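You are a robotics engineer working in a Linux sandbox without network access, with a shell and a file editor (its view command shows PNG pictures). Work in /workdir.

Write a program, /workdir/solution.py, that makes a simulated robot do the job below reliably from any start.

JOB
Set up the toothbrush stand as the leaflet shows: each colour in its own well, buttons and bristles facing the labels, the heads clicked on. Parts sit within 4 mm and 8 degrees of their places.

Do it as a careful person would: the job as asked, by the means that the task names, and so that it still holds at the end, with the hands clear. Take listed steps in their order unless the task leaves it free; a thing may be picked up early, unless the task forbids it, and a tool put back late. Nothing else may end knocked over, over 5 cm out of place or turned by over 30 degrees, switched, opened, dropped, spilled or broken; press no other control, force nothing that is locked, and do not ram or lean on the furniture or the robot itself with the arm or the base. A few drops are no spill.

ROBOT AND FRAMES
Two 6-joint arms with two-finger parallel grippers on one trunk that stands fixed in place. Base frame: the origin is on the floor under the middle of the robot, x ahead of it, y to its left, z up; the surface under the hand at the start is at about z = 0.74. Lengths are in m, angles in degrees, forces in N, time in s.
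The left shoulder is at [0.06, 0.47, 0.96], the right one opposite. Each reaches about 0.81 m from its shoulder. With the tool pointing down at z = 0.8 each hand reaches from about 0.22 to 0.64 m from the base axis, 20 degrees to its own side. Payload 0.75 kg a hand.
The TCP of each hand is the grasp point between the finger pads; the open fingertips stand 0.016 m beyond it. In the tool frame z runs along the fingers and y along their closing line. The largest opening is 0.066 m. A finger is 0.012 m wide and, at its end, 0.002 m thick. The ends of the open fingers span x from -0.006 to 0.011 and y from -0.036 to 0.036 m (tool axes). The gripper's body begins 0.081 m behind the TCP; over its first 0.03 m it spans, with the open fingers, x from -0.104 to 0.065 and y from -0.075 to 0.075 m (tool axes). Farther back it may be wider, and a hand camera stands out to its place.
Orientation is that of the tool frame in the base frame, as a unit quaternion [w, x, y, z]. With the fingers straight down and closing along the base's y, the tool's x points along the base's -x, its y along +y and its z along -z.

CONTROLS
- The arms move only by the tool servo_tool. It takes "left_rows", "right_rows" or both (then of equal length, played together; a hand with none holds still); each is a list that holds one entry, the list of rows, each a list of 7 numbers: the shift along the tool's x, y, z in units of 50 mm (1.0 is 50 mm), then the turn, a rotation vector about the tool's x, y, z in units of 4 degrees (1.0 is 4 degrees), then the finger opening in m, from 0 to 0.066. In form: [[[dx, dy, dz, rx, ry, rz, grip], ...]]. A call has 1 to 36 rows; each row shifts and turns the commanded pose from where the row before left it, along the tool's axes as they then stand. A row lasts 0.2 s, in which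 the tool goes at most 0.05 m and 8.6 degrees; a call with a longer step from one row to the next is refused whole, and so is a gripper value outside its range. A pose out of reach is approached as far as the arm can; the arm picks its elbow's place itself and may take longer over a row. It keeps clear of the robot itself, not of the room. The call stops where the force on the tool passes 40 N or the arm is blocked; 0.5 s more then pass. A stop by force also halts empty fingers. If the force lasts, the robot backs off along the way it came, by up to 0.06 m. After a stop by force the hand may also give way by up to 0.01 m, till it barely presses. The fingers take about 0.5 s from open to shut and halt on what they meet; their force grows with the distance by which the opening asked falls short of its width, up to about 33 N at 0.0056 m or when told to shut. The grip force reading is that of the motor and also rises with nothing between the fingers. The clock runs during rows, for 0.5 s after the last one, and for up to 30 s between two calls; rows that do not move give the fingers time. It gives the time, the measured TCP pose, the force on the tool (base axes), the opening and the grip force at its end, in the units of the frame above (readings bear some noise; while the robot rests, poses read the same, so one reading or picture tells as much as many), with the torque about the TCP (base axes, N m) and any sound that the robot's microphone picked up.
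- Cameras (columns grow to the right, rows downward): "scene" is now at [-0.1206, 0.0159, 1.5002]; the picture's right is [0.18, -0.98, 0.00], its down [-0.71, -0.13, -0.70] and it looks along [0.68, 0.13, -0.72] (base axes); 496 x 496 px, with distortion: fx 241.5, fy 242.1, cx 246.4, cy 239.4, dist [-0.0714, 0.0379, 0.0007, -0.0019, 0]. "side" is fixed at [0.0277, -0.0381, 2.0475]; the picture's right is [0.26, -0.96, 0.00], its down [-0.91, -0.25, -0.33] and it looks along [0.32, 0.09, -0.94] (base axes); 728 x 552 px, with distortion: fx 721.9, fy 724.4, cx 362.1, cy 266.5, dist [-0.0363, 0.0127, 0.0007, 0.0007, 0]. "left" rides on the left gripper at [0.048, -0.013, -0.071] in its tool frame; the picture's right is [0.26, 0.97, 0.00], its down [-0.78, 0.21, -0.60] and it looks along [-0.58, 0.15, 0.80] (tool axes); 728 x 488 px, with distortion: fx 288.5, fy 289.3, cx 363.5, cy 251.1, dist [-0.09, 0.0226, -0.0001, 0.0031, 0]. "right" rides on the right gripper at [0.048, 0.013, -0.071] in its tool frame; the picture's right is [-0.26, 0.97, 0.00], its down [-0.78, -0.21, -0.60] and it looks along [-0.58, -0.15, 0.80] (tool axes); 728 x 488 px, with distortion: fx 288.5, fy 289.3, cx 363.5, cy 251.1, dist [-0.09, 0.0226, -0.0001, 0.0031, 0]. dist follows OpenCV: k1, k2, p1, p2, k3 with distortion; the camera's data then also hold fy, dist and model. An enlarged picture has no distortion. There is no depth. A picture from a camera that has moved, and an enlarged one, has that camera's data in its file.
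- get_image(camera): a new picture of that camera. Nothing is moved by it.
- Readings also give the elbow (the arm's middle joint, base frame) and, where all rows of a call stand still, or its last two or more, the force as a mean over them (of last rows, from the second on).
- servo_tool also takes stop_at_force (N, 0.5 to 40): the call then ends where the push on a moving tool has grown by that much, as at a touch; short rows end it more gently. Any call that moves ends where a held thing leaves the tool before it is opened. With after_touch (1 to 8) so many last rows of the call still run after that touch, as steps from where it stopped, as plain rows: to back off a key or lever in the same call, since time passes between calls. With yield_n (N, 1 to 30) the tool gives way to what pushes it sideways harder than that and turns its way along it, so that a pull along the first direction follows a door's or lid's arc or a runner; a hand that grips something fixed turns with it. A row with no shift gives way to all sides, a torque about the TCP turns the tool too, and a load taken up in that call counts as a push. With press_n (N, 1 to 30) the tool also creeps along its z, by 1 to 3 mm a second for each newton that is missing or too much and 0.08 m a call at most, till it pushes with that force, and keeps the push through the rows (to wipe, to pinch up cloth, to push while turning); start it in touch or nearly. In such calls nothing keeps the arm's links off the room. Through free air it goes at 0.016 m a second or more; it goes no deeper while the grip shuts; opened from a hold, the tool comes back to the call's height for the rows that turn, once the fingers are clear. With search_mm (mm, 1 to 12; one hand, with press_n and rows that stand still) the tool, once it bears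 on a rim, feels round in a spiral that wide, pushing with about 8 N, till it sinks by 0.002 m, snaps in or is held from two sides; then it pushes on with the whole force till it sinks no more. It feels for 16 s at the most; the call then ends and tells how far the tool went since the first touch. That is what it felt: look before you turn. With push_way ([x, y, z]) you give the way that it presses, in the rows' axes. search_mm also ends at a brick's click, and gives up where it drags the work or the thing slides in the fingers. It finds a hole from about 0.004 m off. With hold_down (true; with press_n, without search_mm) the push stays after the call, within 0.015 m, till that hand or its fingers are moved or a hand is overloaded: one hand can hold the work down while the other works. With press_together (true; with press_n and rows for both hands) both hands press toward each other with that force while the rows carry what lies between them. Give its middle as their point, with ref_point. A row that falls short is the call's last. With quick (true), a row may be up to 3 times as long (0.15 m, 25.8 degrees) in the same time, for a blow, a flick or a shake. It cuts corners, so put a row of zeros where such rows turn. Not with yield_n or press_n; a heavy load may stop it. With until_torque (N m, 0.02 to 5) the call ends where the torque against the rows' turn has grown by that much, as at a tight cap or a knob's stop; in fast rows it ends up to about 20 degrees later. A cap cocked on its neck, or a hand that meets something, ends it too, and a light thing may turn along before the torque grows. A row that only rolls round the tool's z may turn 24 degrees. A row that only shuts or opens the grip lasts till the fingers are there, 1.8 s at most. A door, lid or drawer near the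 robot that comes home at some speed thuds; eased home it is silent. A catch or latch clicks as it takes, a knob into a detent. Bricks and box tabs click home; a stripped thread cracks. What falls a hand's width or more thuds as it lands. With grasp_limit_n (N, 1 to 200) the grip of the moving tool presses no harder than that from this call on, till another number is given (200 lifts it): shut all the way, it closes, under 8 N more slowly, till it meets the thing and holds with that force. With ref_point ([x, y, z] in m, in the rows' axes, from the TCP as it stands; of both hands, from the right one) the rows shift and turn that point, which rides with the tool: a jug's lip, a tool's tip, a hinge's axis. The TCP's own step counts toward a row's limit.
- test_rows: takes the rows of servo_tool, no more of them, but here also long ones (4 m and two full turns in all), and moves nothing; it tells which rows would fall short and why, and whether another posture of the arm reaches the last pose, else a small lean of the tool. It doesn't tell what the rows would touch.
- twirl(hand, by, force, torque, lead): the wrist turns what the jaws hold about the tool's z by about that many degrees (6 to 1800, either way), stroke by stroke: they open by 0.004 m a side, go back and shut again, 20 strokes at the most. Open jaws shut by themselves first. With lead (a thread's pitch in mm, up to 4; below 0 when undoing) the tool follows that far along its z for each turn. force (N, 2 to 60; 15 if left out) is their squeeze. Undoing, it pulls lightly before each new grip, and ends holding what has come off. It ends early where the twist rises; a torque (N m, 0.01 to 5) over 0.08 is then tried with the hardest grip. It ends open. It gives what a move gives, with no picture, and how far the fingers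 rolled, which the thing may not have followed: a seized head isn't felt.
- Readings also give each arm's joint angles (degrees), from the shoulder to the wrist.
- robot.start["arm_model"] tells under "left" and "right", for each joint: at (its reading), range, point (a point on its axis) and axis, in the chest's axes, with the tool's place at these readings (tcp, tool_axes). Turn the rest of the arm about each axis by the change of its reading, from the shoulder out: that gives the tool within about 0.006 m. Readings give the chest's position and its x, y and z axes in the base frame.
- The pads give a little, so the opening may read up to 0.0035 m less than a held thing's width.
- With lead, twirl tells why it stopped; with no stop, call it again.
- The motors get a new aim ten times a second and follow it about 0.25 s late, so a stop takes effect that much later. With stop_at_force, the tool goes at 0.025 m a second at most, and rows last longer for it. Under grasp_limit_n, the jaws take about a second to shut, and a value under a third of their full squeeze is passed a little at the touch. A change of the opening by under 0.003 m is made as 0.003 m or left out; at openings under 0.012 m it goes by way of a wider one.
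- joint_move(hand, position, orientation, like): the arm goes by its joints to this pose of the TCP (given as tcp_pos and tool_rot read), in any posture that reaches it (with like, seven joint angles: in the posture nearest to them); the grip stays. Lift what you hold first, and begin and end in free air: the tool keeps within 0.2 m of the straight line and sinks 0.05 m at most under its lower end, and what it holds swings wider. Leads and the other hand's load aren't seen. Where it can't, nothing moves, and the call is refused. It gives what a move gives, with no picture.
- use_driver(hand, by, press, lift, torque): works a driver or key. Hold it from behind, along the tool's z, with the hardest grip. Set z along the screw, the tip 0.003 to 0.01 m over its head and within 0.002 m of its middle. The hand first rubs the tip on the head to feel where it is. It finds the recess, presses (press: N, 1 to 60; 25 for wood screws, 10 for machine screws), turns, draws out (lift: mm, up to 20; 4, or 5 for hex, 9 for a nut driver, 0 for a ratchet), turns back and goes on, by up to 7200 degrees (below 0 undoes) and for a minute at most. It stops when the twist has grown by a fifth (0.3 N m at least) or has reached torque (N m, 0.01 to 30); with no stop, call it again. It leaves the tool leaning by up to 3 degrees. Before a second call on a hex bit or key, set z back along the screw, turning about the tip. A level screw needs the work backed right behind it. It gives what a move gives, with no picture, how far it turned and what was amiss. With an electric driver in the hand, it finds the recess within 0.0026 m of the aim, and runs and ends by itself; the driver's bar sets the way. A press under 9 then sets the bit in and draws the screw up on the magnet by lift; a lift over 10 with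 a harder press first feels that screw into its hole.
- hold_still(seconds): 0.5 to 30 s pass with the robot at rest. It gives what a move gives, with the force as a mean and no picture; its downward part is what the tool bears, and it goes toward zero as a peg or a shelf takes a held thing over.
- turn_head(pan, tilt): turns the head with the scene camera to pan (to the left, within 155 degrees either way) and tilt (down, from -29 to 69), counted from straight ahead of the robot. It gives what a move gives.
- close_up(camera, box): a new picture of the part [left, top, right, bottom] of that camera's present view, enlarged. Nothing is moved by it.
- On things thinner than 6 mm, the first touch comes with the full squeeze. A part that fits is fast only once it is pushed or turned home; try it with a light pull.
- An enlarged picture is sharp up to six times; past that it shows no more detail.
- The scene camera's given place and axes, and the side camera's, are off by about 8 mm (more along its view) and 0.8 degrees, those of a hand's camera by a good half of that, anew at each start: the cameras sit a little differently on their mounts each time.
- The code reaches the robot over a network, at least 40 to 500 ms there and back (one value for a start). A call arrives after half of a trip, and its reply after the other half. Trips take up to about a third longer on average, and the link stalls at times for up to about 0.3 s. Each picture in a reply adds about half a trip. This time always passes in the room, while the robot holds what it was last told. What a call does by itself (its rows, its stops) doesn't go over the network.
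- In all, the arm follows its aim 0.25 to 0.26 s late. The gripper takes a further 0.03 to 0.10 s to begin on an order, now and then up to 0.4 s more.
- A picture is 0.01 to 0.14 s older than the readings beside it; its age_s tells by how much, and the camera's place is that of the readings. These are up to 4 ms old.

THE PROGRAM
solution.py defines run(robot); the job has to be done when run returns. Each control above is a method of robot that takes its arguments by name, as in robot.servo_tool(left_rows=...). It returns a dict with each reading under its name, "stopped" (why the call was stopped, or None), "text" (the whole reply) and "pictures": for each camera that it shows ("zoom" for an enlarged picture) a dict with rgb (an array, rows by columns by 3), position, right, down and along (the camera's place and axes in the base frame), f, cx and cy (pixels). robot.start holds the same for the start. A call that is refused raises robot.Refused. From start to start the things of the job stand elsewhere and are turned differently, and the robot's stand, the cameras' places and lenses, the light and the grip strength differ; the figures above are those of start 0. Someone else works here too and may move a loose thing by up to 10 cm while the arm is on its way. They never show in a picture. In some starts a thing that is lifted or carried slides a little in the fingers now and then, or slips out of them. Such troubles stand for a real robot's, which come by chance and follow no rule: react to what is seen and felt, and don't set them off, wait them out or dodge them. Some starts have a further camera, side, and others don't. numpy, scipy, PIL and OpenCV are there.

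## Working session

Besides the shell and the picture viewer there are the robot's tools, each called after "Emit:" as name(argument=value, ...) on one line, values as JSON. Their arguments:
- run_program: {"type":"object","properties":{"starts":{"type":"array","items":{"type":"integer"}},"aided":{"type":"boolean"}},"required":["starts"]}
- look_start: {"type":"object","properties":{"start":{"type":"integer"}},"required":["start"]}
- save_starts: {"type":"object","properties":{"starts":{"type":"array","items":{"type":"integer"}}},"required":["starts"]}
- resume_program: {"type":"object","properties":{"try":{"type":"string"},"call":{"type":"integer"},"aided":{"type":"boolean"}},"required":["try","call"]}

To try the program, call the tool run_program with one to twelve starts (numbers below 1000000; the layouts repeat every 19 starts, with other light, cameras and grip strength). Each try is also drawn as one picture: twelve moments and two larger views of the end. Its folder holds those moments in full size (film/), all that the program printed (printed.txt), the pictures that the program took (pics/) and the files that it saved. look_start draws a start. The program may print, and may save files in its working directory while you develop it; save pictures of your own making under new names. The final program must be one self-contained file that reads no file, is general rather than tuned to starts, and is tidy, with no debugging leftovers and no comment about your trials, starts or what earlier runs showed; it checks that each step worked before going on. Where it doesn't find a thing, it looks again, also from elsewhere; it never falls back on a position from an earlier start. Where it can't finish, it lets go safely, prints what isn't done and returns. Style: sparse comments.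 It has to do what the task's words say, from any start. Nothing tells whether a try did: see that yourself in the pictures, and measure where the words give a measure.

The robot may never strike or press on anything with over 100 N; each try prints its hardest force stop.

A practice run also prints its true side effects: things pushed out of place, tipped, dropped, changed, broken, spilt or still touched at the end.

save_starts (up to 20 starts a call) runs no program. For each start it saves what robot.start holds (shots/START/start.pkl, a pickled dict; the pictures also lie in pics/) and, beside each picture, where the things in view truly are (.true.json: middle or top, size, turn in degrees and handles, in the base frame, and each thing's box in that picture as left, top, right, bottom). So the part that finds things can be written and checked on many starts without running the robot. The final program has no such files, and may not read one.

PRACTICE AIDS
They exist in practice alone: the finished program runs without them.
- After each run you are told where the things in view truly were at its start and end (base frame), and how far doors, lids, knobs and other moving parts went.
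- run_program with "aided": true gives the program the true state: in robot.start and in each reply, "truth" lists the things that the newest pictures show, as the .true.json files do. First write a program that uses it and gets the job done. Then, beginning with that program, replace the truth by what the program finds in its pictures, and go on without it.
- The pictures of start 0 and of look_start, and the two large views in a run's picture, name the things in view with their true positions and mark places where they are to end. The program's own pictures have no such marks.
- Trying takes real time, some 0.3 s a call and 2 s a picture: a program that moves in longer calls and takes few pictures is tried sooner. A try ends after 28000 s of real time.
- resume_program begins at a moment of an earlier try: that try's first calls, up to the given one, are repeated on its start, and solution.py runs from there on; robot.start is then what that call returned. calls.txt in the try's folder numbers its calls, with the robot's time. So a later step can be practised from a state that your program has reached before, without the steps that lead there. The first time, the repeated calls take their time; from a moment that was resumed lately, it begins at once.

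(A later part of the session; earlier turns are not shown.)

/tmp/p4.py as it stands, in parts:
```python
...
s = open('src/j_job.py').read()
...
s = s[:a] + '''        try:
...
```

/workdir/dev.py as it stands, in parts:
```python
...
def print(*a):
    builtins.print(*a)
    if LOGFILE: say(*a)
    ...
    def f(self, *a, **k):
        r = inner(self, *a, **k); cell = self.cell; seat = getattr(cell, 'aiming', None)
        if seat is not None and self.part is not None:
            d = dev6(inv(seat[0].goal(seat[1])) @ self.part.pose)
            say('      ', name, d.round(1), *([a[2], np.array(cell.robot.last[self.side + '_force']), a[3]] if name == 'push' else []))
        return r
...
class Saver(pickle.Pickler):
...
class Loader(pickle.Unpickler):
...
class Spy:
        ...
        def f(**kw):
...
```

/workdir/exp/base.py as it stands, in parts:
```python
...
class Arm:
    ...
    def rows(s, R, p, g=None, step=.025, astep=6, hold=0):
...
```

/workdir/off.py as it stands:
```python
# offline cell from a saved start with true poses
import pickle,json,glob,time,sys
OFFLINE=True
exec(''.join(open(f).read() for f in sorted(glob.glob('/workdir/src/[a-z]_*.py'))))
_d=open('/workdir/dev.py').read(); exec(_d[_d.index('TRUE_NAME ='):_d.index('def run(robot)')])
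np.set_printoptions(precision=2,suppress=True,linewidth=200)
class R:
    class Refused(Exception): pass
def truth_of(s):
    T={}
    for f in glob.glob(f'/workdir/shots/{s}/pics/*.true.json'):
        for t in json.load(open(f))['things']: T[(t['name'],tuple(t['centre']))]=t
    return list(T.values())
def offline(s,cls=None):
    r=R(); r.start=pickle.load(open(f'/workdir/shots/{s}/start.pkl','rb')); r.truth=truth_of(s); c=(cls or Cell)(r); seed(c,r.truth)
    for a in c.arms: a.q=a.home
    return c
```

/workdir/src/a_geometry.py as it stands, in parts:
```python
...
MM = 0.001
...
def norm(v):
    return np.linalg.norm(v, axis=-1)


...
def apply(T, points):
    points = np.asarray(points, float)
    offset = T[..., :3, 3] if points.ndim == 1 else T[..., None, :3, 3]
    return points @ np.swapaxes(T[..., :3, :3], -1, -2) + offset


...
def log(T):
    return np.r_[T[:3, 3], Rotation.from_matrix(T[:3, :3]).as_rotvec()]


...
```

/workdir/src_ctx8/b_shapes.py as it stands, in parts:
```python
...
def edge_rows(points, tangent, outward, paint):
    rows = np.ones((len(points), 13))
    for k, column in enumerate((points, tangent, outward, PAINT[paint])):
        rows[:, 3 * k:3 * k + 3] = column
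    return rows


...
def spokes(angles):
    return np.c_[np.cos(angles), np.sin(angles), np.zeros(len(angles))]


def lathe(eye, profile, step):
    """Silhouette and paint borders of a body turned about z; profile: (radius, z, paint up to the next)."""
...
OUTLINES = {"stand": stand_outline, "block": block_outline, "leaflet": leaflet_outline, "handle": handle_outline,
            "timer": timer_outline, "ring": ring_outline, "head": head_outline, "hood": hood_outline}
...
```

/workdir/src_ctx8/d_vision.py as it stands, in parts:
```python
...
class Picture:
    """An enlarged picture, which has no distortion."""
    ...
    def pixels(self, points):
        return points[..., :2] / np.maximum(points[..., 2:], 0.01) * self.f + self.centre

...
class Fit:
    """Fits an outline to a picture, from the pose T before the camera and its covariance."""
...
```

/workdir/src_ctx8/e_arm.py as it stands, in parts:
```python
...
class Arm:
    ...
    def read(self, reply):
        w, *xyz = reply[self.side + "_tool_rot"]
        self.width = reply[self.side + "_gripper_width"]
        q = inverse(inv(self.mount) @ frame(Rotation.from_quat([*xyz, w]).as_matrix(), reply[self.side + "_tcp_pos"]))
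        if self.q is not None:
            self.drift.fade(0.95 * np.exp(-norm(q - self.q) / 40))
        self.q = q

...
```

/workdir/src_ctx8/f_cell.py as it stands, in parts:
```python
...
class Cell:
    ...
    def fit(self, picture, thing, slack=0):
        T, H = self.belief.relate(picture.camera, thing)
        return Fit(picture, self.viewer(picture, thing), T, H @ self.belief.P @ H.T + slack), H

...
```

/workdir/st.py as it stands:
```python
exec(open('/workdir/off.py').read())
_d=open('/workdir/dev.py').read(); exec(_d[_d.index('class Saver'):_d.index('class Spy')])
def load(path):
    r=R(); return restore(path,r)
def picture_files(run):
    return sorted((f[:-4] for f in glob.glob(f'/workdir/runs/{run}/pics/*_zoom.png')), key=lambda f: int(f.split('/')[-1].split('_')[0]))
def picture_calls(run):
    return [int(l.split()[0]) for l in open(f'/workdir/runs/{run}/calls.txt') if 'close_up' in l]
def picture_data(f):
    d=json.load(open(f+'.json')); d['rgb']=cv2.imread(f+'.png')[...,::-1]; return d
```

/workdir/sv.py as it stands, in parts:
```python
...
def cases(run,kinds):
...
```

View /workdir/pics/m.png

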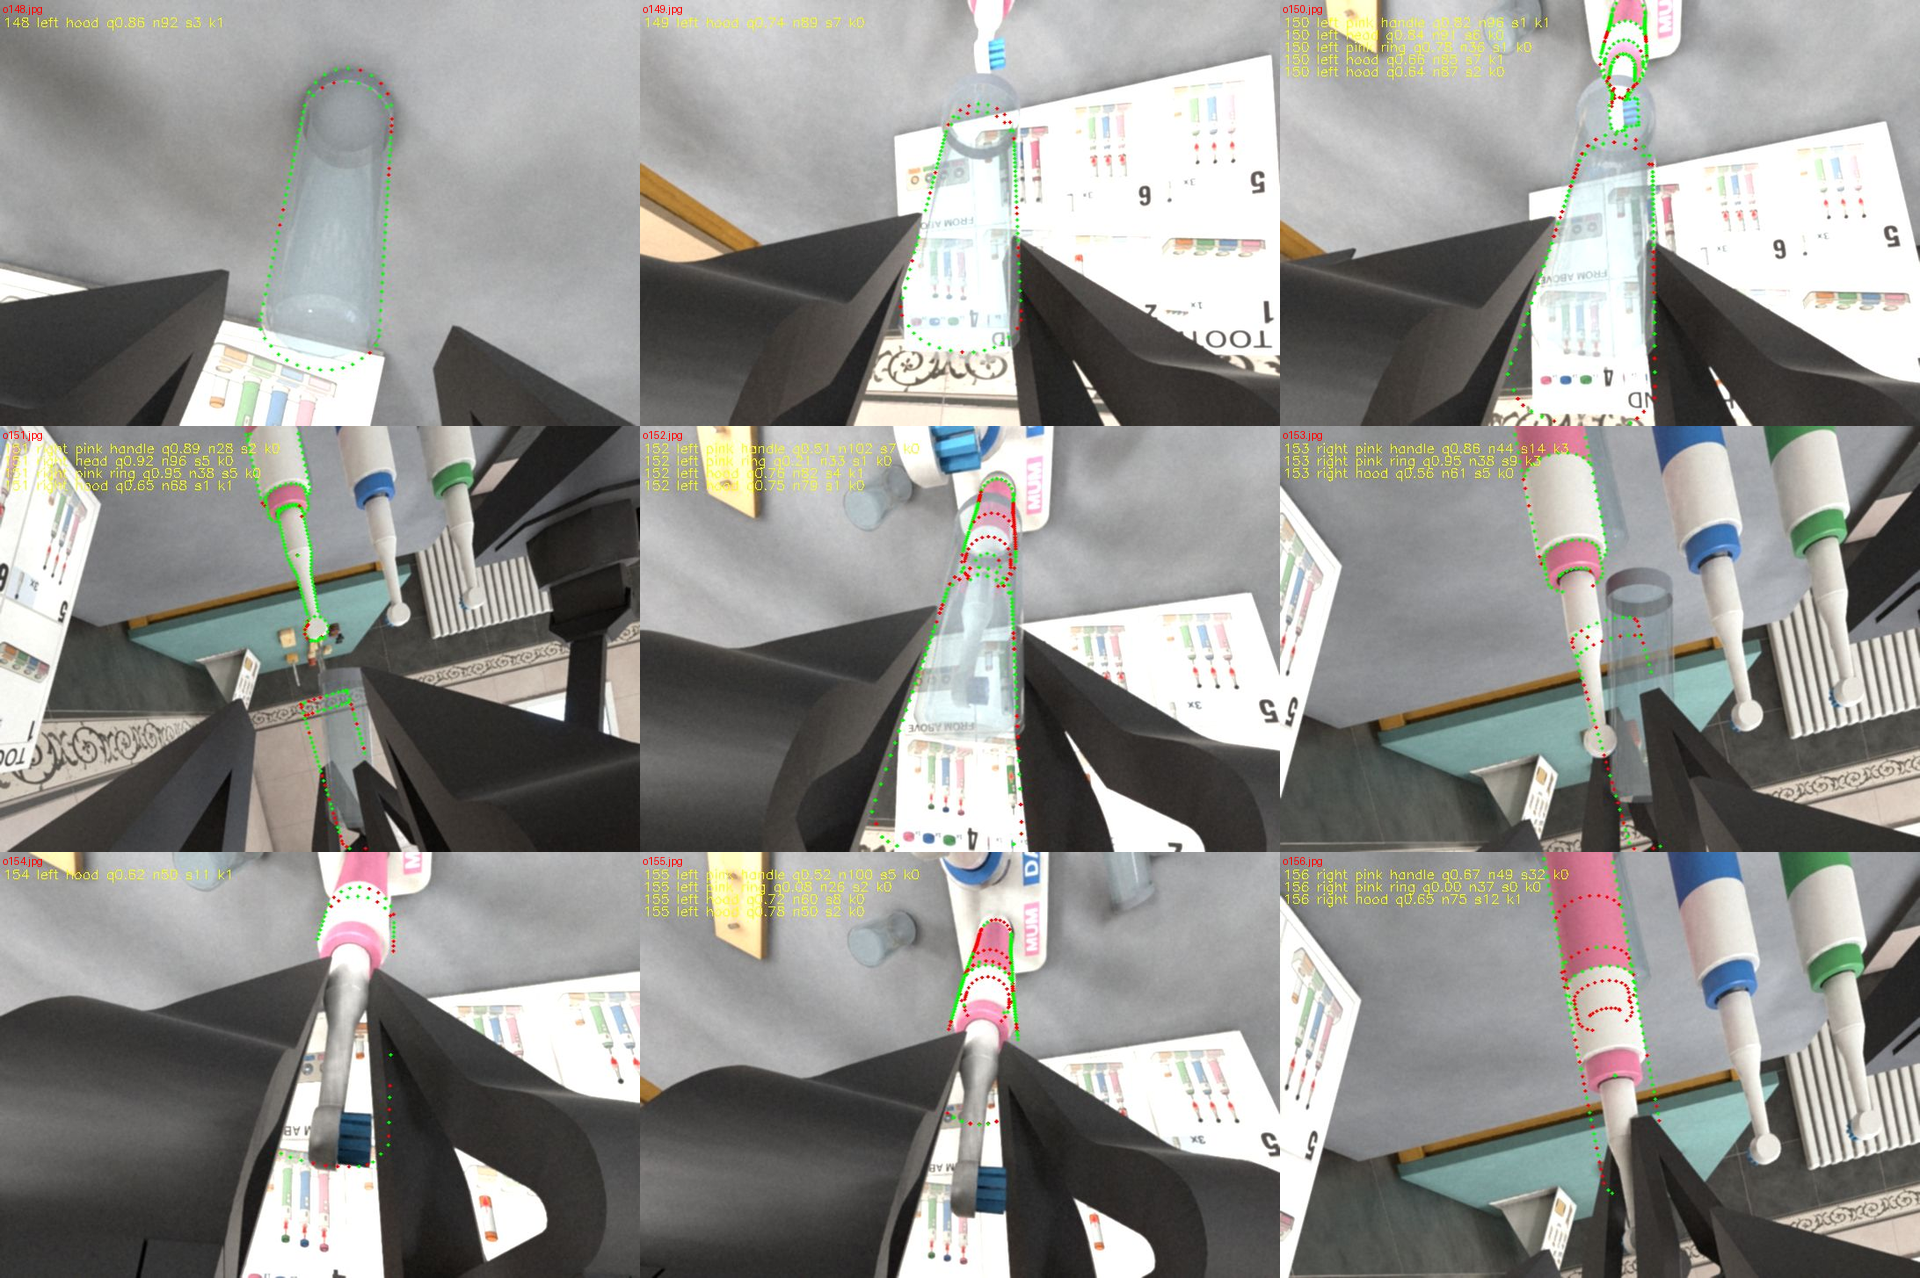

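```bash
cd /workdir; cat sv3.py | head -60; python3 - <<'EOF'
import glob,re
for d in sorted(glob.glob('runs/029_start*')):
    L=open(d+'/log.txt').read().split('\n'); on=False; out=[]
    for l in L:
        if l.startswith('TAKE'):
            if out: print(d[-2:],' '.join(out))
            out=[]; on='hood' in l
            if on and 'RELAY' in l: out.append('R')
        m=re.match(r'\s+m (\d+) (\w)\w+ hood: (NO |UNSURE )?q0?([\d.]+) s(\d+) n(\d+)( LOOSE\d)? d([\d.]+)',l)
        if on and m: out.append(f"{m[1]}{m[2]}{(m[3] or ' ')[0].strip()}{m[4]}"+(f'(d{m[8]})' if float(m[8])>2 else ''))
        if on and 'width' in l: out.append('|')
    if out: print(d[-2:],' '.join(out))
EOF
```

```text
import sys; sys.argv,args=sys.argv[:1],sys.argv[1:]
__name__='x'; exec(open('sv.py').read())
PAINT['band']=np.zeros(3)
def variant(h,rim=3.0,side=3.0):
    def f(eye,_):
        prof=[(0,0,'plain'),(14.12,0,'band'),(14.12,h,'plain')] if h else [(0,0,'plain'),(14.12,0,'plain')]
        rows=lathe(eye,prof+[(14.08,87.2,'plain'),(11.55,90.2,'plain'),(0,90.2,None)],3.0,side)
        rows[abs(rows[:,5])<.5,12]=rim
        return rows
    return f
V={'old':variant(0),'b4':variant(4),'b5':variant(5),'b6':variant(6),'b7':variant(7)}
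if args[0]=='2': V={'b5':variant(5),'b5r1.5':variant(5,1.5),'b5r.8':variant(5,.8),'b5r1s2':variant(5,1,2)}
R_={k:[] for k in V}; Q={k:[] for k in V}; B={k:[] for k in V}
for run in args[1:]:
    for c,part,arm,pics,ms in cases(run,['hood']):
        T0=part.T; true=16 if pics[0][0]==158 and run.endswith('62') else 0
        for k,o in V.items():
            OUTLINES['hood']=o; M=[]
            for n,cam,qs,p in pics:
                setq(c,qs); out=[]
                for s in (true-16,true-12,true,true+12,true+16,true+20):
                    part.T=T0@shift(z=-s*MM); f=c.fit(p,part,.03*part.slack)[0]; out.append(f.merit())
                    if s==true: b=(f.rows[:,2]>.002)&(f.rows[:,2]<.009)&(abs(f.rows[:,5])<.5); B[k]+=list(abs(f.miss[b])<1.2)
                M.append(out)
            M=np.array(M); Q[k]+=list(M[:,2]); j=M[-2:].mean(0); R_[k].append((j[2]-np.delete(j,2).max(),M[0,2]-np.delete(M[0],2).max()))
for k in V: print(k,'q',np.percentile(Q[k],[0,10,50]).round(2),'band',np.mean(B[k] or [0]).round(2),'joint',np.sort(np.array(R_[k])[:,0]).round(2),'own',np.sort(np.array(R_[k])[:,1]).round(2))
69 133l.91 134l.85 | 135l.86 136l.78 137r.70(d2.2) 136l.80 138l.78 139r.75 138l.80 140l.82 141l.88 142r.76
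69 144r.87 145r.90 | 146r.84 147r.82 148l.88 147r.82 149r.79 150l.93 149r.79 151r.81 152r.83 153l.83
69 155r.84 156r.79 | 157r.87 158r.79 159l.82 158r.80 160r.86 161l.92 160r.85 162r.74 163r.86 164l.95
70 124l.95 125l.90 | 126l.83 127l.82 128r.94 127l.78 129l.90 130r.83 129l.90 131l.89 132l.86 133r.84
70 135l.74 136l.82 | 137l.82 138l.81 139r.92 138l.79 140l.85 141r.88 140l.85 142l.85 143l.91 144r.97
70 R 146r.89 | 147r.84 148r.89 149l.88 148r.90 150r.86 151r.88 152l.90
70 154l.87 155l.85 | 156l.78 157l.80 158r.87 157l.81 159l.90 160r.93 159l.86 161l.85 162l.86 163r.97
71 147l.88 148l.86 | 149l.74(d12.4) 150l.66(d3.5) 151r.65 150l.64 152l.76(d6.5) 153rU.56 152l.75 154l.62(d12.8) 155l.72(d9.9) 156r.65(d2.3) 155l.78 157l.70 158lU.54 159r.61
71 161l.76(d10.7) | 162l.75 163l.80 164r.93 163l.82 165l.88 166r.92 165l.88 167l.86 168l.89 169r.97
71 171l.97 172l.89 | 173l.76 174l.82 175r.94 174l.81 176l.90 177r.92 176l.90 178l.91 179l.90 180r.99
72 124l.90 125l.83 | 126l.84 127l.79 128r.99 127l.79 129l.74 130r.91 129l.73 131l.74 132l.93 133r.86
72 R 135r.85 | 136r.83 137r.88 138l.90 137r.87 139r.77 140r.83 141l.85
72 143l.78 143l.81 144l.75 | 145l.75 146l.75(d2.1) 147r.92(d4.1) 146l.82 148l.82 149r.88 148l.81 150l.82 151l.86 152r.94
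72 154l.73 155l.82 | 156l.86 157l.89 158r.93 157l.89 159l.82 160r.89 159l.75 161l.85 162l.90 163r.91
73 162r.82 163r.88 | 164r.95 165r.90 166l.85 165r.89 167r.88 168l.89 167r.87 169r.93 170r.93 171l.91(d2.9)
73 173r.93 173r.92 174r.81 | 175r.90 176r.91 177l.89 176r.87 178r.91 179l.87 178r.87 180r.91 181r.94 182l.93
73 184l.82 185l.69 | 186l.86 187l.85 188r.80 187l.84 189l.85 190r.82 189l.83 191l.85 192r.87 191l.84 193l.85 194l.71 195r.82
74 127l.83 127l.87 128l.83 | 129l.78 130l.75 131r.95 130l.76 132l.85 133r.81 132l.84 134l.76 135l.91 136r.87
74 138l.83 139l.93 | 140l.81 141l.84 142r.93 141l.83 143l.81 144r.86 143l.78 145l.69 146l.81 147r.85
74 149l.74 150l.86 | 151l.90 152l.88 153r.88 152l.88 154l.81 155r.81 154l.84 156l.81 157l.91 158r.86
75 123l.98 123l.87 124l.89 | 125l.86(d2.5) 126l.94 127r.79 126l.94 128l.92 129r.73 128l.92 130l.89 131l.80 132r.79
75 134l.78 | 135l.84 136l.88 137r.87 136l.89 138l.93 139r.72 138l.93 140l.93 141l.90 142r.81
75 144l.90 145l.74 | 146l.83 147l.87 148r.73 147l.84 149l.82 150r.78 149l.82 151l.80 152l.87 153r.86
76 130r.89 131r.94 | 132r.82 133r.80 134l.99 133r.82 135r.80 136l.96 135r.81 137r.81 138r.91 139l.95
76 141l.85 | 142l.92 143l.91 144r.94 143l.91 145l.89 146r.78 145l.88 147l.92 148l.86 149r.89
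76 151r.92 | 152r.90 153r.87 154l.95 153r.83 155r.91 156l.92 155r.90 157r.85 158r.88 159l.90
77 125l.77 126l.86 | 127l.65 128l.82 129r.86 128l.83 130l.87 131r.88 130l.83 132l.87 133l.87 134r.95
77 136r.75 137r.79 | 138r.84 139r.91 140l.83 139r.91 141r.69 142l.85 141r.66 143r.62 144r.74 145l.86
77 R 147r.83 148r.91 | 149r.90 150r.85 151l.81 150r.87 152r.89 153r.89 154l.79
77 156l.70 157l.79 | 158l.65 159l.77 160r.87 159l.79 161l.81 162r.84 161l.80 163l.81 164l.83 165r.90
78 157l.80 | 158l.82 159l.84 160r.95 159l.85 161l.87 162r.73 161l.89 163l.91 164l.90 165r.83
78 167l.86 168l.88 | 169l.75 170l.76 171r.87 170l.74 172l.89 173r.82 172l.89 174l.89 175l.91 176r.86
78 R 178r.67 179r.91 | 180r.88 181r.91 182l.88 181r.88 183r.85 184r.79 185l.78
78 187l.76 | 188l.87(d10.9) 189l.91 190r.91 189l.90 191l.93 192r.88 191l.93 193l.92 194l.89 195r.90
79 121l.84 | 122l.82 123l.82 124r.65 123l.78 125l.91 126r.66 125l.90 127l.83 128l.93 129r.94
79 131l.89 132l.90 | 133l.83 134l.65(d8.7) 135r.82(d7.6) 134l.64 136l.61(d7.3) 137r.76(d5.7) 136l.73 138l.65 139l.97 140r.84
79 R 142r.78 143r.83 | 144r.84 145r.81 146l.82 145r.82 147r.77 148r.82 149l.84
79 151l.90 152l.88 | 153l.87 154l.92 155r.74 154l.92 156l.88 157r.86 156l.87 158l.87 159l.95 160r.85
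80 132l.80 133l.87 | 134l.68(d8.6) 135l.69 136r.67 135l.89(d7.5) 137l.85 138r.90 137l.83 139l.85 140l.88 141r.90
80 R 143r.83 144r.96 | 145r.96 146r.91 147l.81(d6.7) 146r.90(d6.1) 148r.83 149r.88 150l.69
80 152l.69 153l.79 | 154l.81 155l.85 156r.87 155l.83 157l.85 158r.93 157l.87 159l.82 160l.88 161r.94
80 163r.86 | 164r.94 165r.89 166l.91 165r.86 167r.86 168l.87 167r.85 169r.80 170r.88 171l.89
```

```bash
cd /workdir; cat sv.py; ls runs/029_start71 | grep -v '^o[0-9]'; ls runs/029_start71/pics | tail -5; cat runs/029_start71/pics/$(ls runs/029_start71/pics | grep json | tail -1) | head -c 700; du -sh runs
```

```text
# merit against slide, for the first pictures of each held part
exec(open('st.py').read())
import re,os
SL=np.arange(-8,33,4)
def cases(run,kinds):
    pf=picture_files(run); pc=picture_calls(run); tr=pickle.load(open(f'runs/{run}/trace.pkl','rb'))
    states=sorted(glob.glob(f'runs/{run}/state*.pkl')); sn=[int(s[-8:-4]) for s in states]
    L=open(f'runs/{run}/log.txt').read().split('TAKE ')[1:]
    for blk in L:
        m=re.match(r'(.*) (left|right) tilt (\d+) cost \S+ call (\d+)',blk); name,side,call=m[1],m[2],int(m[4])
        if name.split()[-1] not in kinds or 'width' not in blk or 'RELAY' in blk.split('\n')[0]: continue
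        after=blk.split('width')[1].split('       line')[0].split('Setback')[0]
        ms=re.findall(rf'm (\d+) (left|right) {name}: .*? d([\d.]+)(?: true\[ *(\S+) +(\S+) +(\S+))?',after)
        if not ms: continue
        k=max(i for i,n in enumerate(sn) if n<=call); c=load(states[k])
        for a in c.arms: a.q=a.home
        c.withdraw=lambda:None; c.face=lambda p:setattr(p,'faced',True)
        if not all(h.faced for h in c.handles): continue
        mv=c.next_move()
        if mv.part.name!=name or mv.arm.side!=side: continue
        part,arm=mv.part,mv.arm; g=Grips(part); hold=g.poses[mv.grip]; A=adjoint(hold@shift(*g.pad))
        part.rest(arm.tool,inv(hold),A@spread([1.5,.3,1],[1.5,2.5,1.5])@A.T,A@spread([4,.3,4],[3,10,3])@A.T); arm.part=part
        seen=set(); pics=[]
        for n,cam,d,*e in ms:
            n=int(n)
            if n in seen: continue
            seen.add(n); qs={}
            for t in tr:
                if t['n']<=pc[n]: qs[t['side']]=t['q'],t['width']
            pics.append((n,cam,qs,Picture(c.arms[cam=='right'].camera,picture_data(pf[n]))))
        yield c,part,arm,pics,ms
def setq(c,qs):
    for a in c.arms: a.q,a.width=qs[a.side]; a.opening=0 if a.part else a.width
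if __name__=='__main__':
  for run in sys.argv[2:]:
    for c,part,arm,pics,ms in cases(run,sys.argv[1].split(',')):
        T0=part.T
        for n,cam,qs,p in pics:
            setq(c,qs); out=[]
            for s in SL:
                part.T=T0@shift(z=-s*MM); f=c.fit(p,part,.03*part.slack)[0]; out.append(f.merit() if len(f.rows)>=20 else 0)
            part.T=T0
            print(run[9:],part.kind,n,'own' if cam==arm.side else 'oth',' '.join(f'{v*100:3.0f}' for v in out),'best',SL[np.argmax(out)],f'+{max(out)-out[2]:.2f}',flush=True)
calls.txt
film
film.png
log.txt
pics
printed.txt
solution.py
state0061.pkl
state0104.pkl
state0166.pkl
state0223.pkl
state0281.pkl
state0292.pkl
state0353.pkl
state0444.pkl
state0511.pkl
state0555.pkl
state0610.pkl
state0666.pkl
state0710.pkl
state0765.pkl
state0857.pkl
state0924.pkl
trace.pkl
988_zoom.png
993_zoom.json
993_zoom.png
997_zoom.json
997_zoom.png
{"position": [0.3572, -0.0253, 0.8959], "right": [-0.5193, 0.8396, -0.1596], "down": [0.3204, 0.3644, 0.8744], "along": [0.7922, 0.4029, -0.4583], "f": 515.1, "cx": 374.1, "cy": 468.6, "age_s": 0.036}6.6G	runs
```

```bash
cd /workdir; python3 - <<'EOF'
import glob,cv2,numpy as np
def pf(run): return sorted(glob.glob(f'runs/{run}/pics/*_zoom.png'), key=lambda f:int(f.split('/')[-1].split('_')[0]))
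sel=[(71,149),(71,151),(71,153),(79,134),(79,135),(79,136),(80,134),(80,135),(80,136)]
ims=[cv2.resize(cv2.imread(pf(f'029_start{s}')[k]),(655,439),interpolation=cv2.INTER_AREA) for s,k in sel]
cv2.imwrite('pics/m.png',np.vstack([np.hstack(ims[i:i+3]) for i in (0,3,6)]))
EOF
```

```text
(no output)
```

View /workdir/pics/m.png

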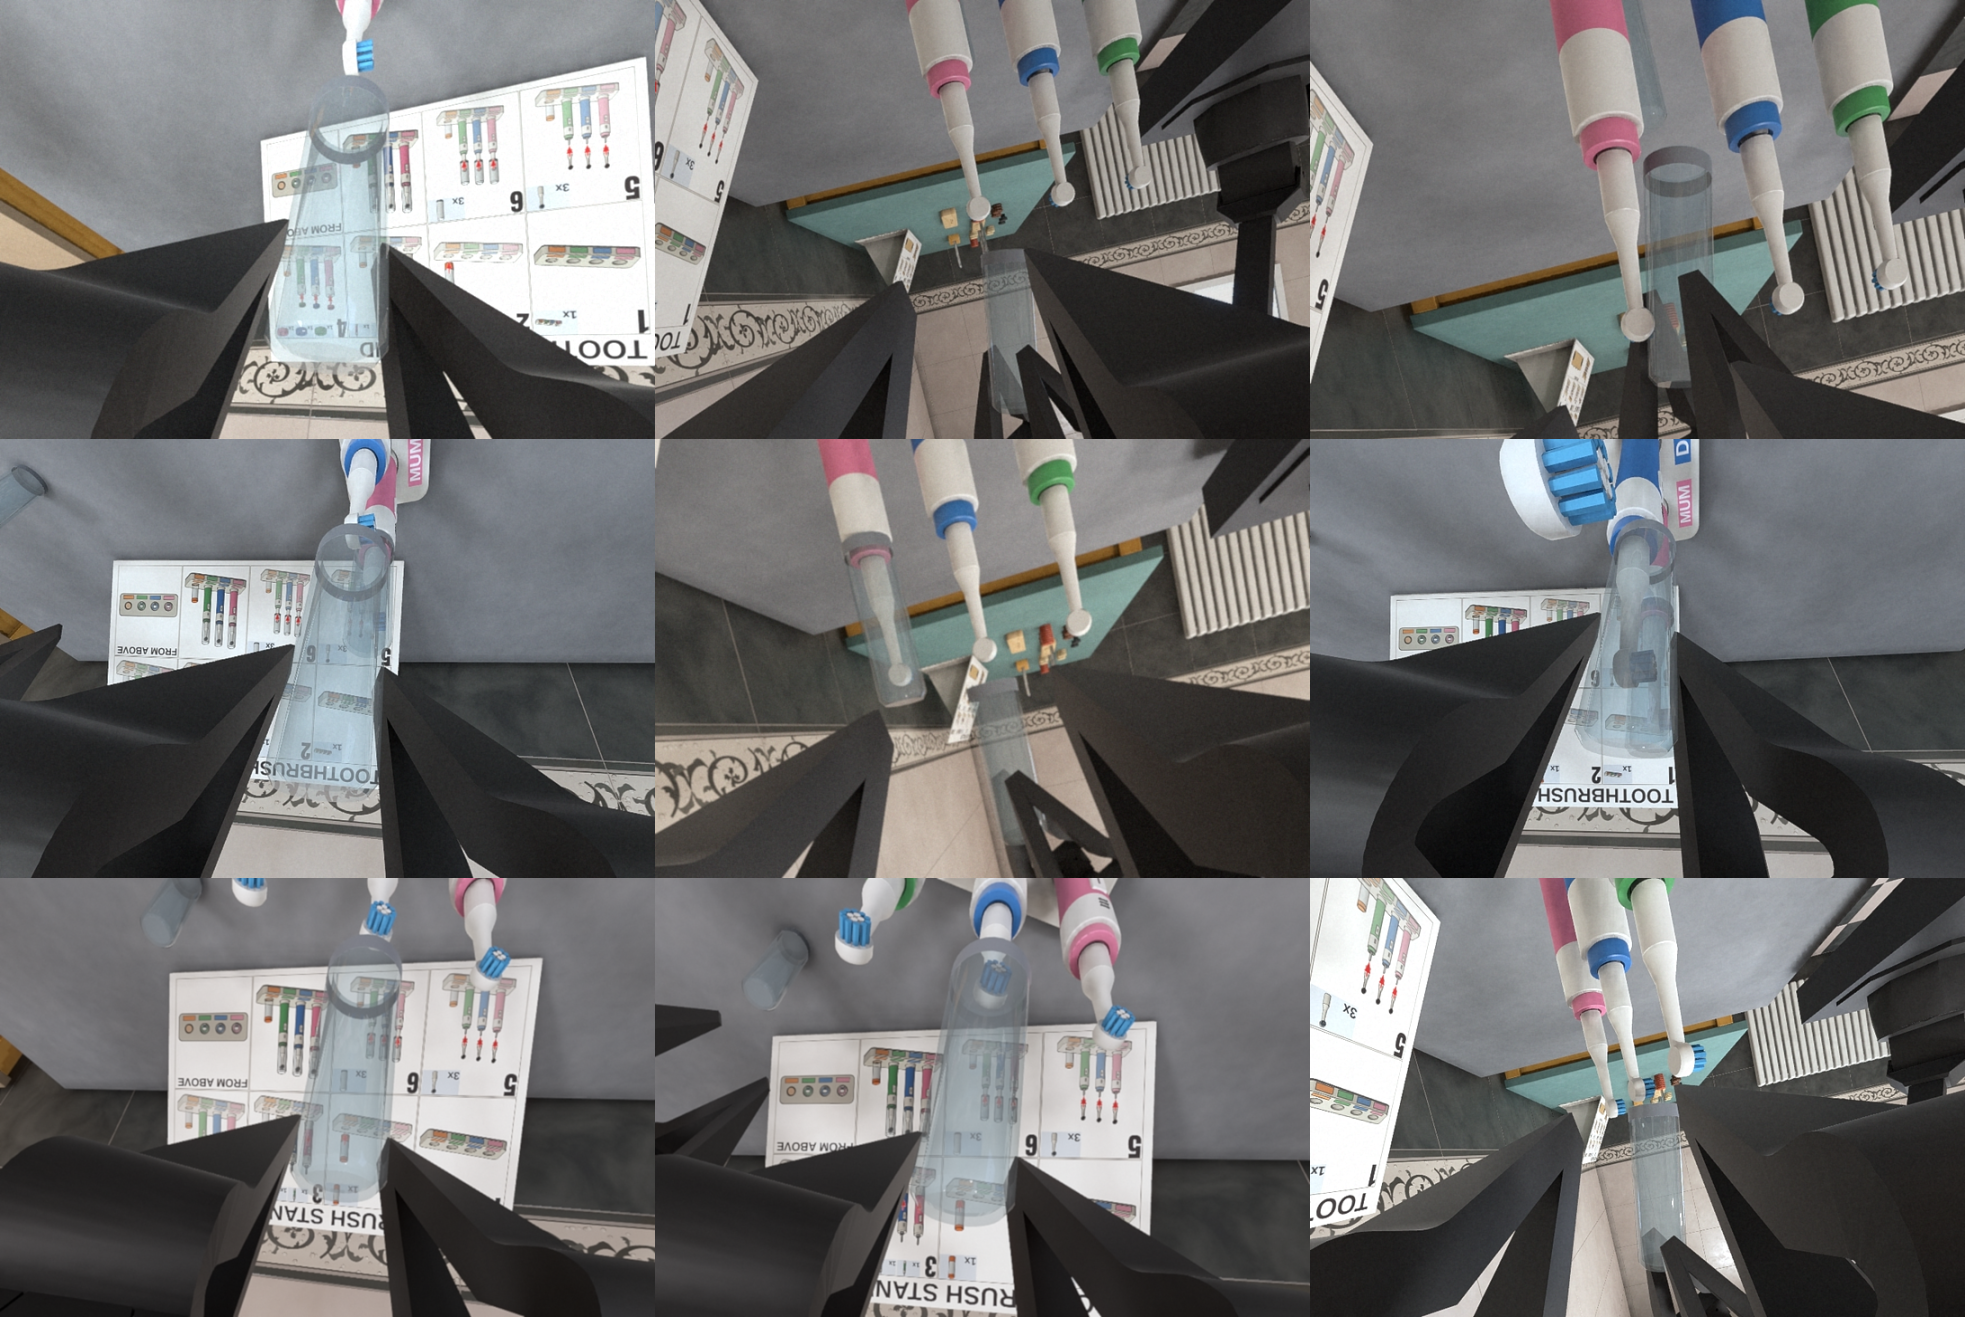

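```bash
cd /workdir; mkdir -p hc; cat > hc1.py <<'EOF'
import sys; sys.argv,args=sys.argv[:1],sys.argv[1:]
__name__='x'; exec(open('sv.py').read().replace("Picture(c.arms[cam=='right'].camera,picture_data(pf[n]))","pf[n]").replace(" or 'RELAY' in blk.split('\\n')[0]",""))
for run in args:
    try:
        for c,part,arm,pics,ms in cases(run,['hood']):
            c.robot=None
            for k in ('withdraw','face','rise'): c.__dict__.pop(k,None)
            Saver(open(f'hc/{run}_{pics[0][0]}.pkl','wb')).dump((c,part,arm,pics,ms))
    except Exception as e: print(run,repr(e))
EOF
export OMP_NUM_THREADS=1; (python3 hc1.py $(cd runs; ls -d 029_start6* 029_start7[0-4] 028_start59 028_start62) & python3 hc1.py $(cd runs; ls -d 029_start7[5-9] 029_start80 028_start63 028_start66); wait); ls hc | wc -l; ls hc | tr '\n' ' '
```

```text
57
028_start59_173.pkl 028_start59_184.pkl 028_start59_193.pkl 028_start59_204.pkl 028_start59_213.pkl 028_start62_147.pkl 028_start62_158.pkl 028_start62_182.pkl 028_start62_191.pkl 028_start63_130.pkl 028_start63_141.pkl 028_start63_152.pkl 028_start66_167.pkl 028_start66_180.pkl 028_start66_190.pkl 029_start69_135.pkl 029_start69_146.pkl 029_start69_157.pkl 029_start70_126.pkl 029_start70_137.pkl 029_start70_147.pkl 029_start70_156.pkl 029_start71_149.pkl 029_start71_162.pkl 029_start71_173.pkl 029_start72_126.pkl 029_start72_136.pkl 029_start72_145.pkl 029_start72_156.pkl 029_start73_164.pkl 029_start73_175.pkl 029_start73_186.pkl 029_start74_129.pkl 029_start74_140.pkl 029_start74_151.pkl 029_start75_125.pkl 029_start75_135.pkl 029_start75_146.pkl 029_start76_132.pkl 029_start76_142.pkl 029_start76_152.pkl 029_start77_127.pkl 029_start77_138.pkl 029_start77_149.pkl 029_start77_158.pkl 029_start78_158.pkl 029_start78_169.pkl 029_start78_180.pkl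 029_start78_188.pkl 029_start79_122.pkl 029_start79_133.pkl 029_start79_144.pkl 029_start79_153.pkl 029_start80_134.pkl 029_start80_145.pkl 029_start80_154.pkl 029_start80_164.pkl 
```

```bash
cd /workdir; cat > hc2.py <<'EOF'
exec(open('st.py').read())
def setq(c,qs):
    for a in c.arms: a.q,a.width=qs[a.side]; a.opening=0 if a.part else a.width
def case(f):
    c,part,arm,pics,ms=Loader(open(f,'rb')).load()
    return c,part,arm,[(n,cam,qs,Picture(c.arms[cam=='right'].camera,picture_data(p))) for n,cam,qs,p in pics],ms
def tile(p,fit,size=420,pts=None,label=''):
    uv=p.pixels(apply(fit.T,fit.rows[:,:3])); ref=uv if pts is None else p.pixels(apply(fit.T,pts)); m=(ref.min(0)+ref.max(0))/2; h=(ref.max(0)-ref.min(0)).max()/2+8; k=size/2/h
    im=cv2.warpAffine(np.clip(p.image*1.25,0,255).astype(np.uint8),np.array([[k,0,size/2-k*m[0]],[0,k,size/2-k*m[1]]]),(size,size),flags=cv2.INTER_CUBIC)
    for q,e in zip((uv-m)*k+size/2,fit.miss): cv2.circle(im,tuple(int(v) for v in q*8),11,(0,255,0) if abs(e)<1.2 else (255,0,0),-1,cv2.LINE_AA,3)
    cv2.putText(im,label,(3,14),0,.5,(255,255,0),1); return im
def sheet(ims,cols,path='pics/m.png'):
    ims=ims+[ims[0]*0]*(-len(ims)%cols); cv2.imwrite(path,np.vstack([np.hstack(ims[i:i+cols]) for i in range(0,len(ims),cols)])[...,::-1])
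def banded(ri=13.1,h=5,ro=14.12,wall='plain',bg=3,wg=3):
    def f(eye,_):
        band=lathe(eye,[(ri,h,'plain'),(ri,0,'plain'),(ro,0,'plain'),(ro,h,'plain'),(ri,h,'plain'),(ri,0,None)],3.0); band[:,12]=bg
        w=lathe(eye,[(14.12,h+1,wall),(14.08,87.2,wall),(11.55,90.2,wall),(0,90.2,None)],3.0); w[:,12]=wg
        return np.vstack([band,w])
    return f
FOOT=np.array(list(itertools.product((-.015,.015),(-.015,.015),(0,.012))))
if __name__=='__main__':
    OUTLINES['hood']=banded(); ims=[]
    for f in ['029_start71_149','029_start79_133','029_start80_134','029_start73_164','029_start76_142','029_start70_147']:
        c,part,arm,pics,ms=case(f'hc/{f}.pkl')
        for n,cam,qs,p in pics[1:3]:
            setq(c,qs); fit=c.fit(p,part)[0]; ims.append(tile(p,fit,pts=FOOT,label=f'{f} {n} q{fit.quality:.2f}'))
    sheet(ims,4)
EOF
python3 hc2.py
```

```text
(no output)
```

View /workdir/pics/m.png

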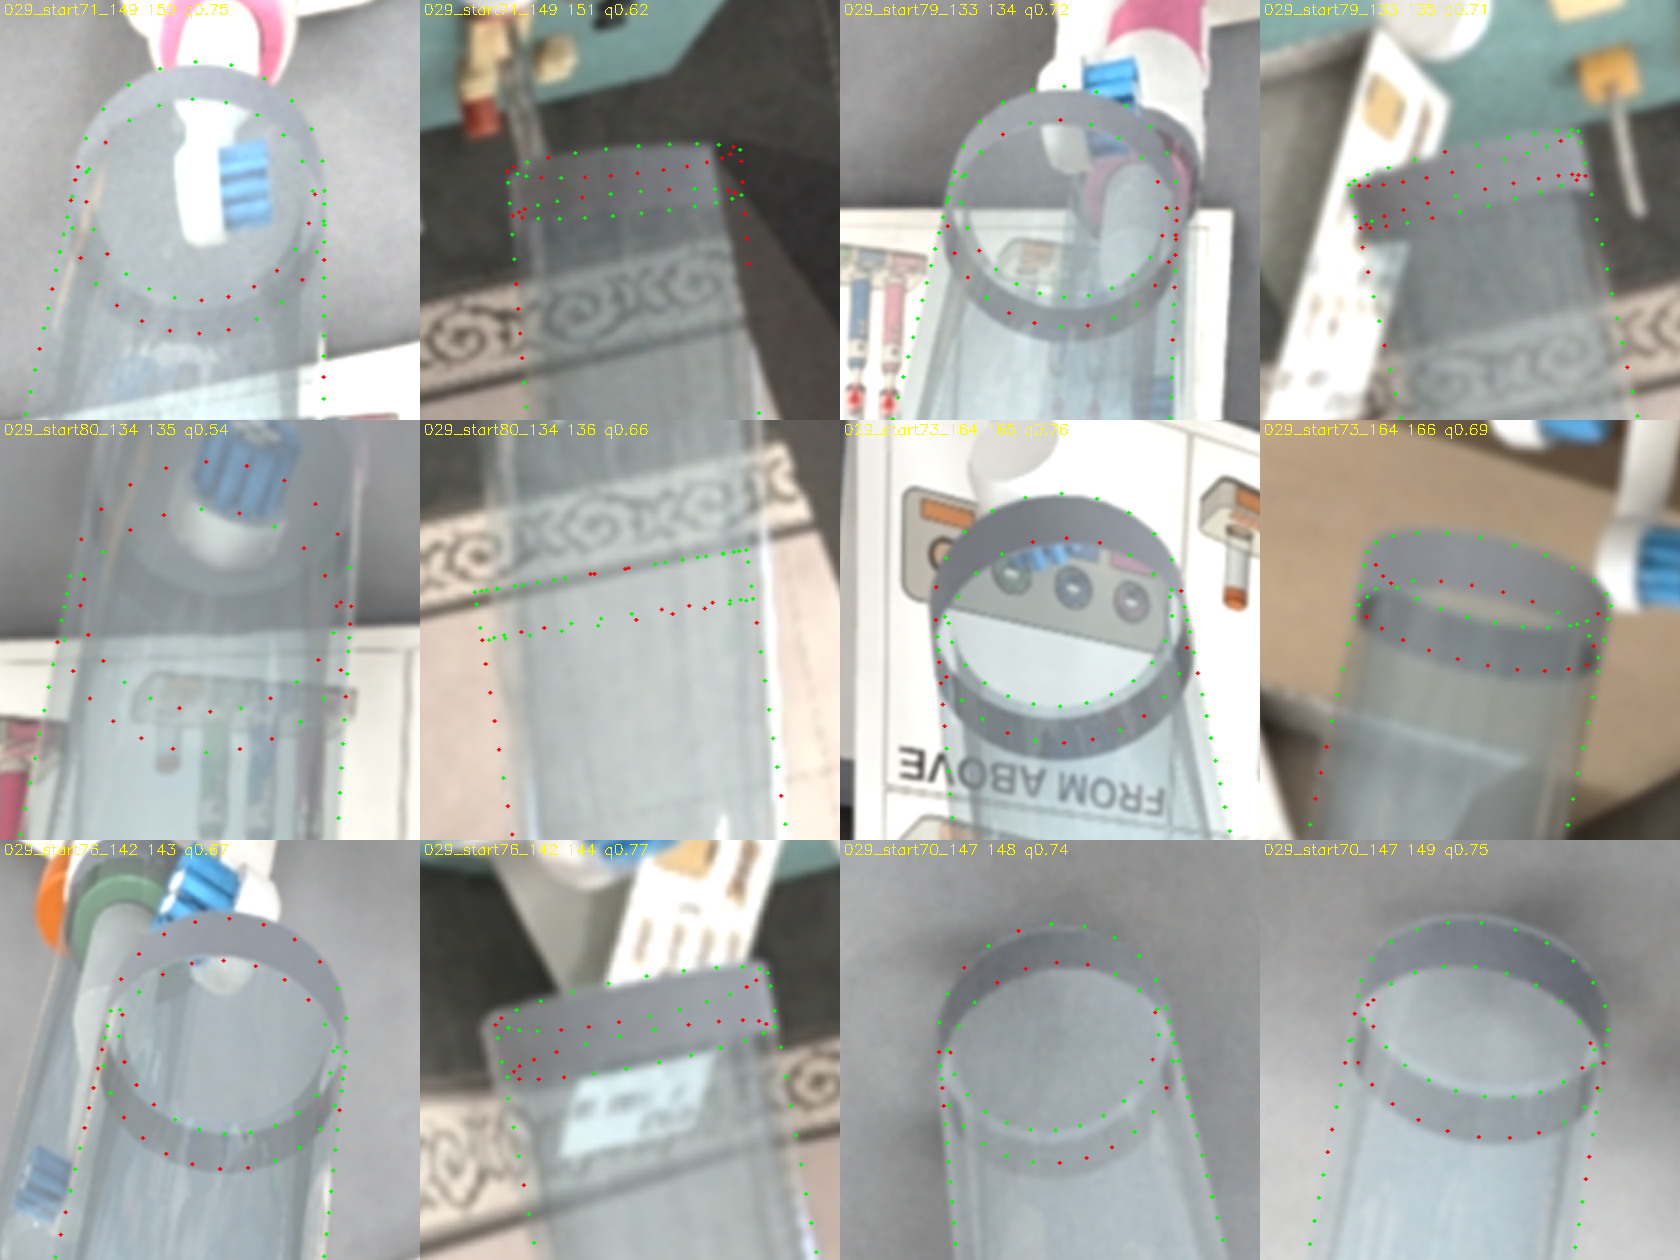

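```bash
cd /workdir; cat >> hc2.py <<'EOF'
def sleeve(eye,radius,low,high,paint):
    angles=np.radians(np.arange(7.5,360,15)); out=spokes(np.arctan2(eye[1],eye[0])+angles); cos=np.cos(angles); rows=[]
    for z,way in ((low,-1),(high,1)):
        climb=2*radius*cos*way*(eye[2]-z)/norm(eye[:2])
        rows.append(edge_rows(out*radius+Z*z,np.cross(Z,out),way*Z,paint)[((climb<0)|(climb>high-low+1))&(abs(cos)>.2)])
    return np.vstack(rows)
def sleeved(r=14.1,lo=0,h=6,wall='plain',bg=3,wg=3,wr=14.1,top=90.2):
    def f(eye,_):
        band=sleeve(eye,r,lo,h,'plain'); band[:,12]=bg
        w=lathe(eye,[(wr,h+1,wall),(wr,top-3,wall),(11.55,top,wall),(0,top,None)],3.0); w[:,12]=wg
        return np.vstack([band,w])
    return f
EOF
sed -i "s/^if __name__=='__main__':/if 0:/" hc2.py
cat > hc3.py <<'EOF'
exec(open('hc2.py').read())
C=[case(f) for f in sorted(glob.glob('hc/*.pkl'))[int(sys.argv[1])::4] if not any(k in f for k in ('80_134','62_158','78_188','80_145'))]
def ev(**k):
    OUTLINES['hood']=sleeved(**k); B=[];W=[];mb=[]
    for c,part,arm,pics,ms in C:
        for n,cam,qs,p in pics:
            setq(c,qs); fit=max((c.fit(p,part)[0] for _ in range(2)),key=Fit.merit); b=fit.rows[:,2]<(k.get('h',6)+.5)*MM
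            B+=list(abs(fit.miss[b])<.7); W+=list(abs(fit.miss[~b])<.7)
    print(k,np.mean(B).round(3),np.mean(W).round(3),flush=True)
if sys.argv[1]=='0':
    for h in (5,5.5,6,6.5,7): ev(h=h)
    for r in (13.6,13.85,14.35): ev(r=r)
else:
    for wr in (13.6,13.85,14.1,14.35): ev(wr=wr)
    for top in (89.5,91): ev(top=top)
EOF
export OMP_NUM_THREADS=1; python3 hc3.py 0 > /tmp/a.txt & python3 hc3.py 1 > /tmp/b.txt; wait; cat /tmp/a.txt /tmp/b.txt
```

```text
{'h': 5} 0.488 0.626
{'h': 5.5} 0.459 0.654
{'h': 6} 0.512 0.651
{'h': 6.5} 0.644 0.651
{'h': 7} 0.623 0.643
{'r': 13.6} 0.466 0.647
{'r': 13.85} 0.477 0.642
{'r': 14.35} 0.525 0.66
{'wr': 13.6} 0.477 0.557
{'wr': 13.85} 0.512 0.567
{'wr': 14.1} 0.519 0.602
{'wr': 14.35} 0.509 0.594
{'top': 89.5} 0.547 0.608
{'top': 91} 0.495 0.615
```

```bash
cd /workdir; python3 - <<'EOF'
s=open('hc3.py').read(); s=s[:s.index("if sys.argv[1]=='0'")]+'''
if sys.argv[1]=='0':
    for h,r in ((6.7,14.1),(6.7,14.3),(6.7,14.5),(7,14.3),(7,14.5),(7.3,14.3)): ev(h=h,r=r,wr=14.2)
else:
    for r,lo in ((14.1,0),(14.3,0),(14.5,0),(14.3,.3),(14.3,-.3)): ev(h=6.8,r=r,lo=lo,wr=14.2)
'''; open('hc3.py','w').write(s)
EOF
export OMP_NUM_THREADS=1; python3 hc3.py 0 > /tmp/a.txt & python3 hc3.py 1 > /tmp/b.txt; wait; cat /tmp/a.txt /tmp/b.txt
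```

```text
{'h': 6.7, 'r': 14.1, 'wr': 14.2} 0.644 0.646
{'h': 6.7, 'r': 14.3, 'wr': 14.2} 0.702 0.646
{'h': 6.7, 'r': 14.5, 'wr': 14.2} 0.631 0.639
{'h': 7, 'r': 14.3, 'wr': 14.2} 0.637 0.648
{'h': 7, 'r': 14.5, 'wr': 14.2} 0.584 0.65
{'h': 7.3, 'r': 14.3, 'wr': 14.2} 0.568 0.659
{'h': 6.8, 'r': 14.1, 'lo': 0, 'wr': 14.2} 0.634 0.621
{'h': 6.8, 'r': 14.3, 'lo': 0, 'wr': 14.2} 0.662 0.605
{'h': 6.8, 'r': 14.5, 'lo': 0, 'wr': 14.2} 0.618 0.608
{'h': 6.8, 'r': 14.3, 'lo': 0.3, 'wr': 14.2} 0.628 0.615
{'h': 6.8, 'r': 14.3, 'lo': -0.3, 'wr': 14.2} 0.621 0.618
```

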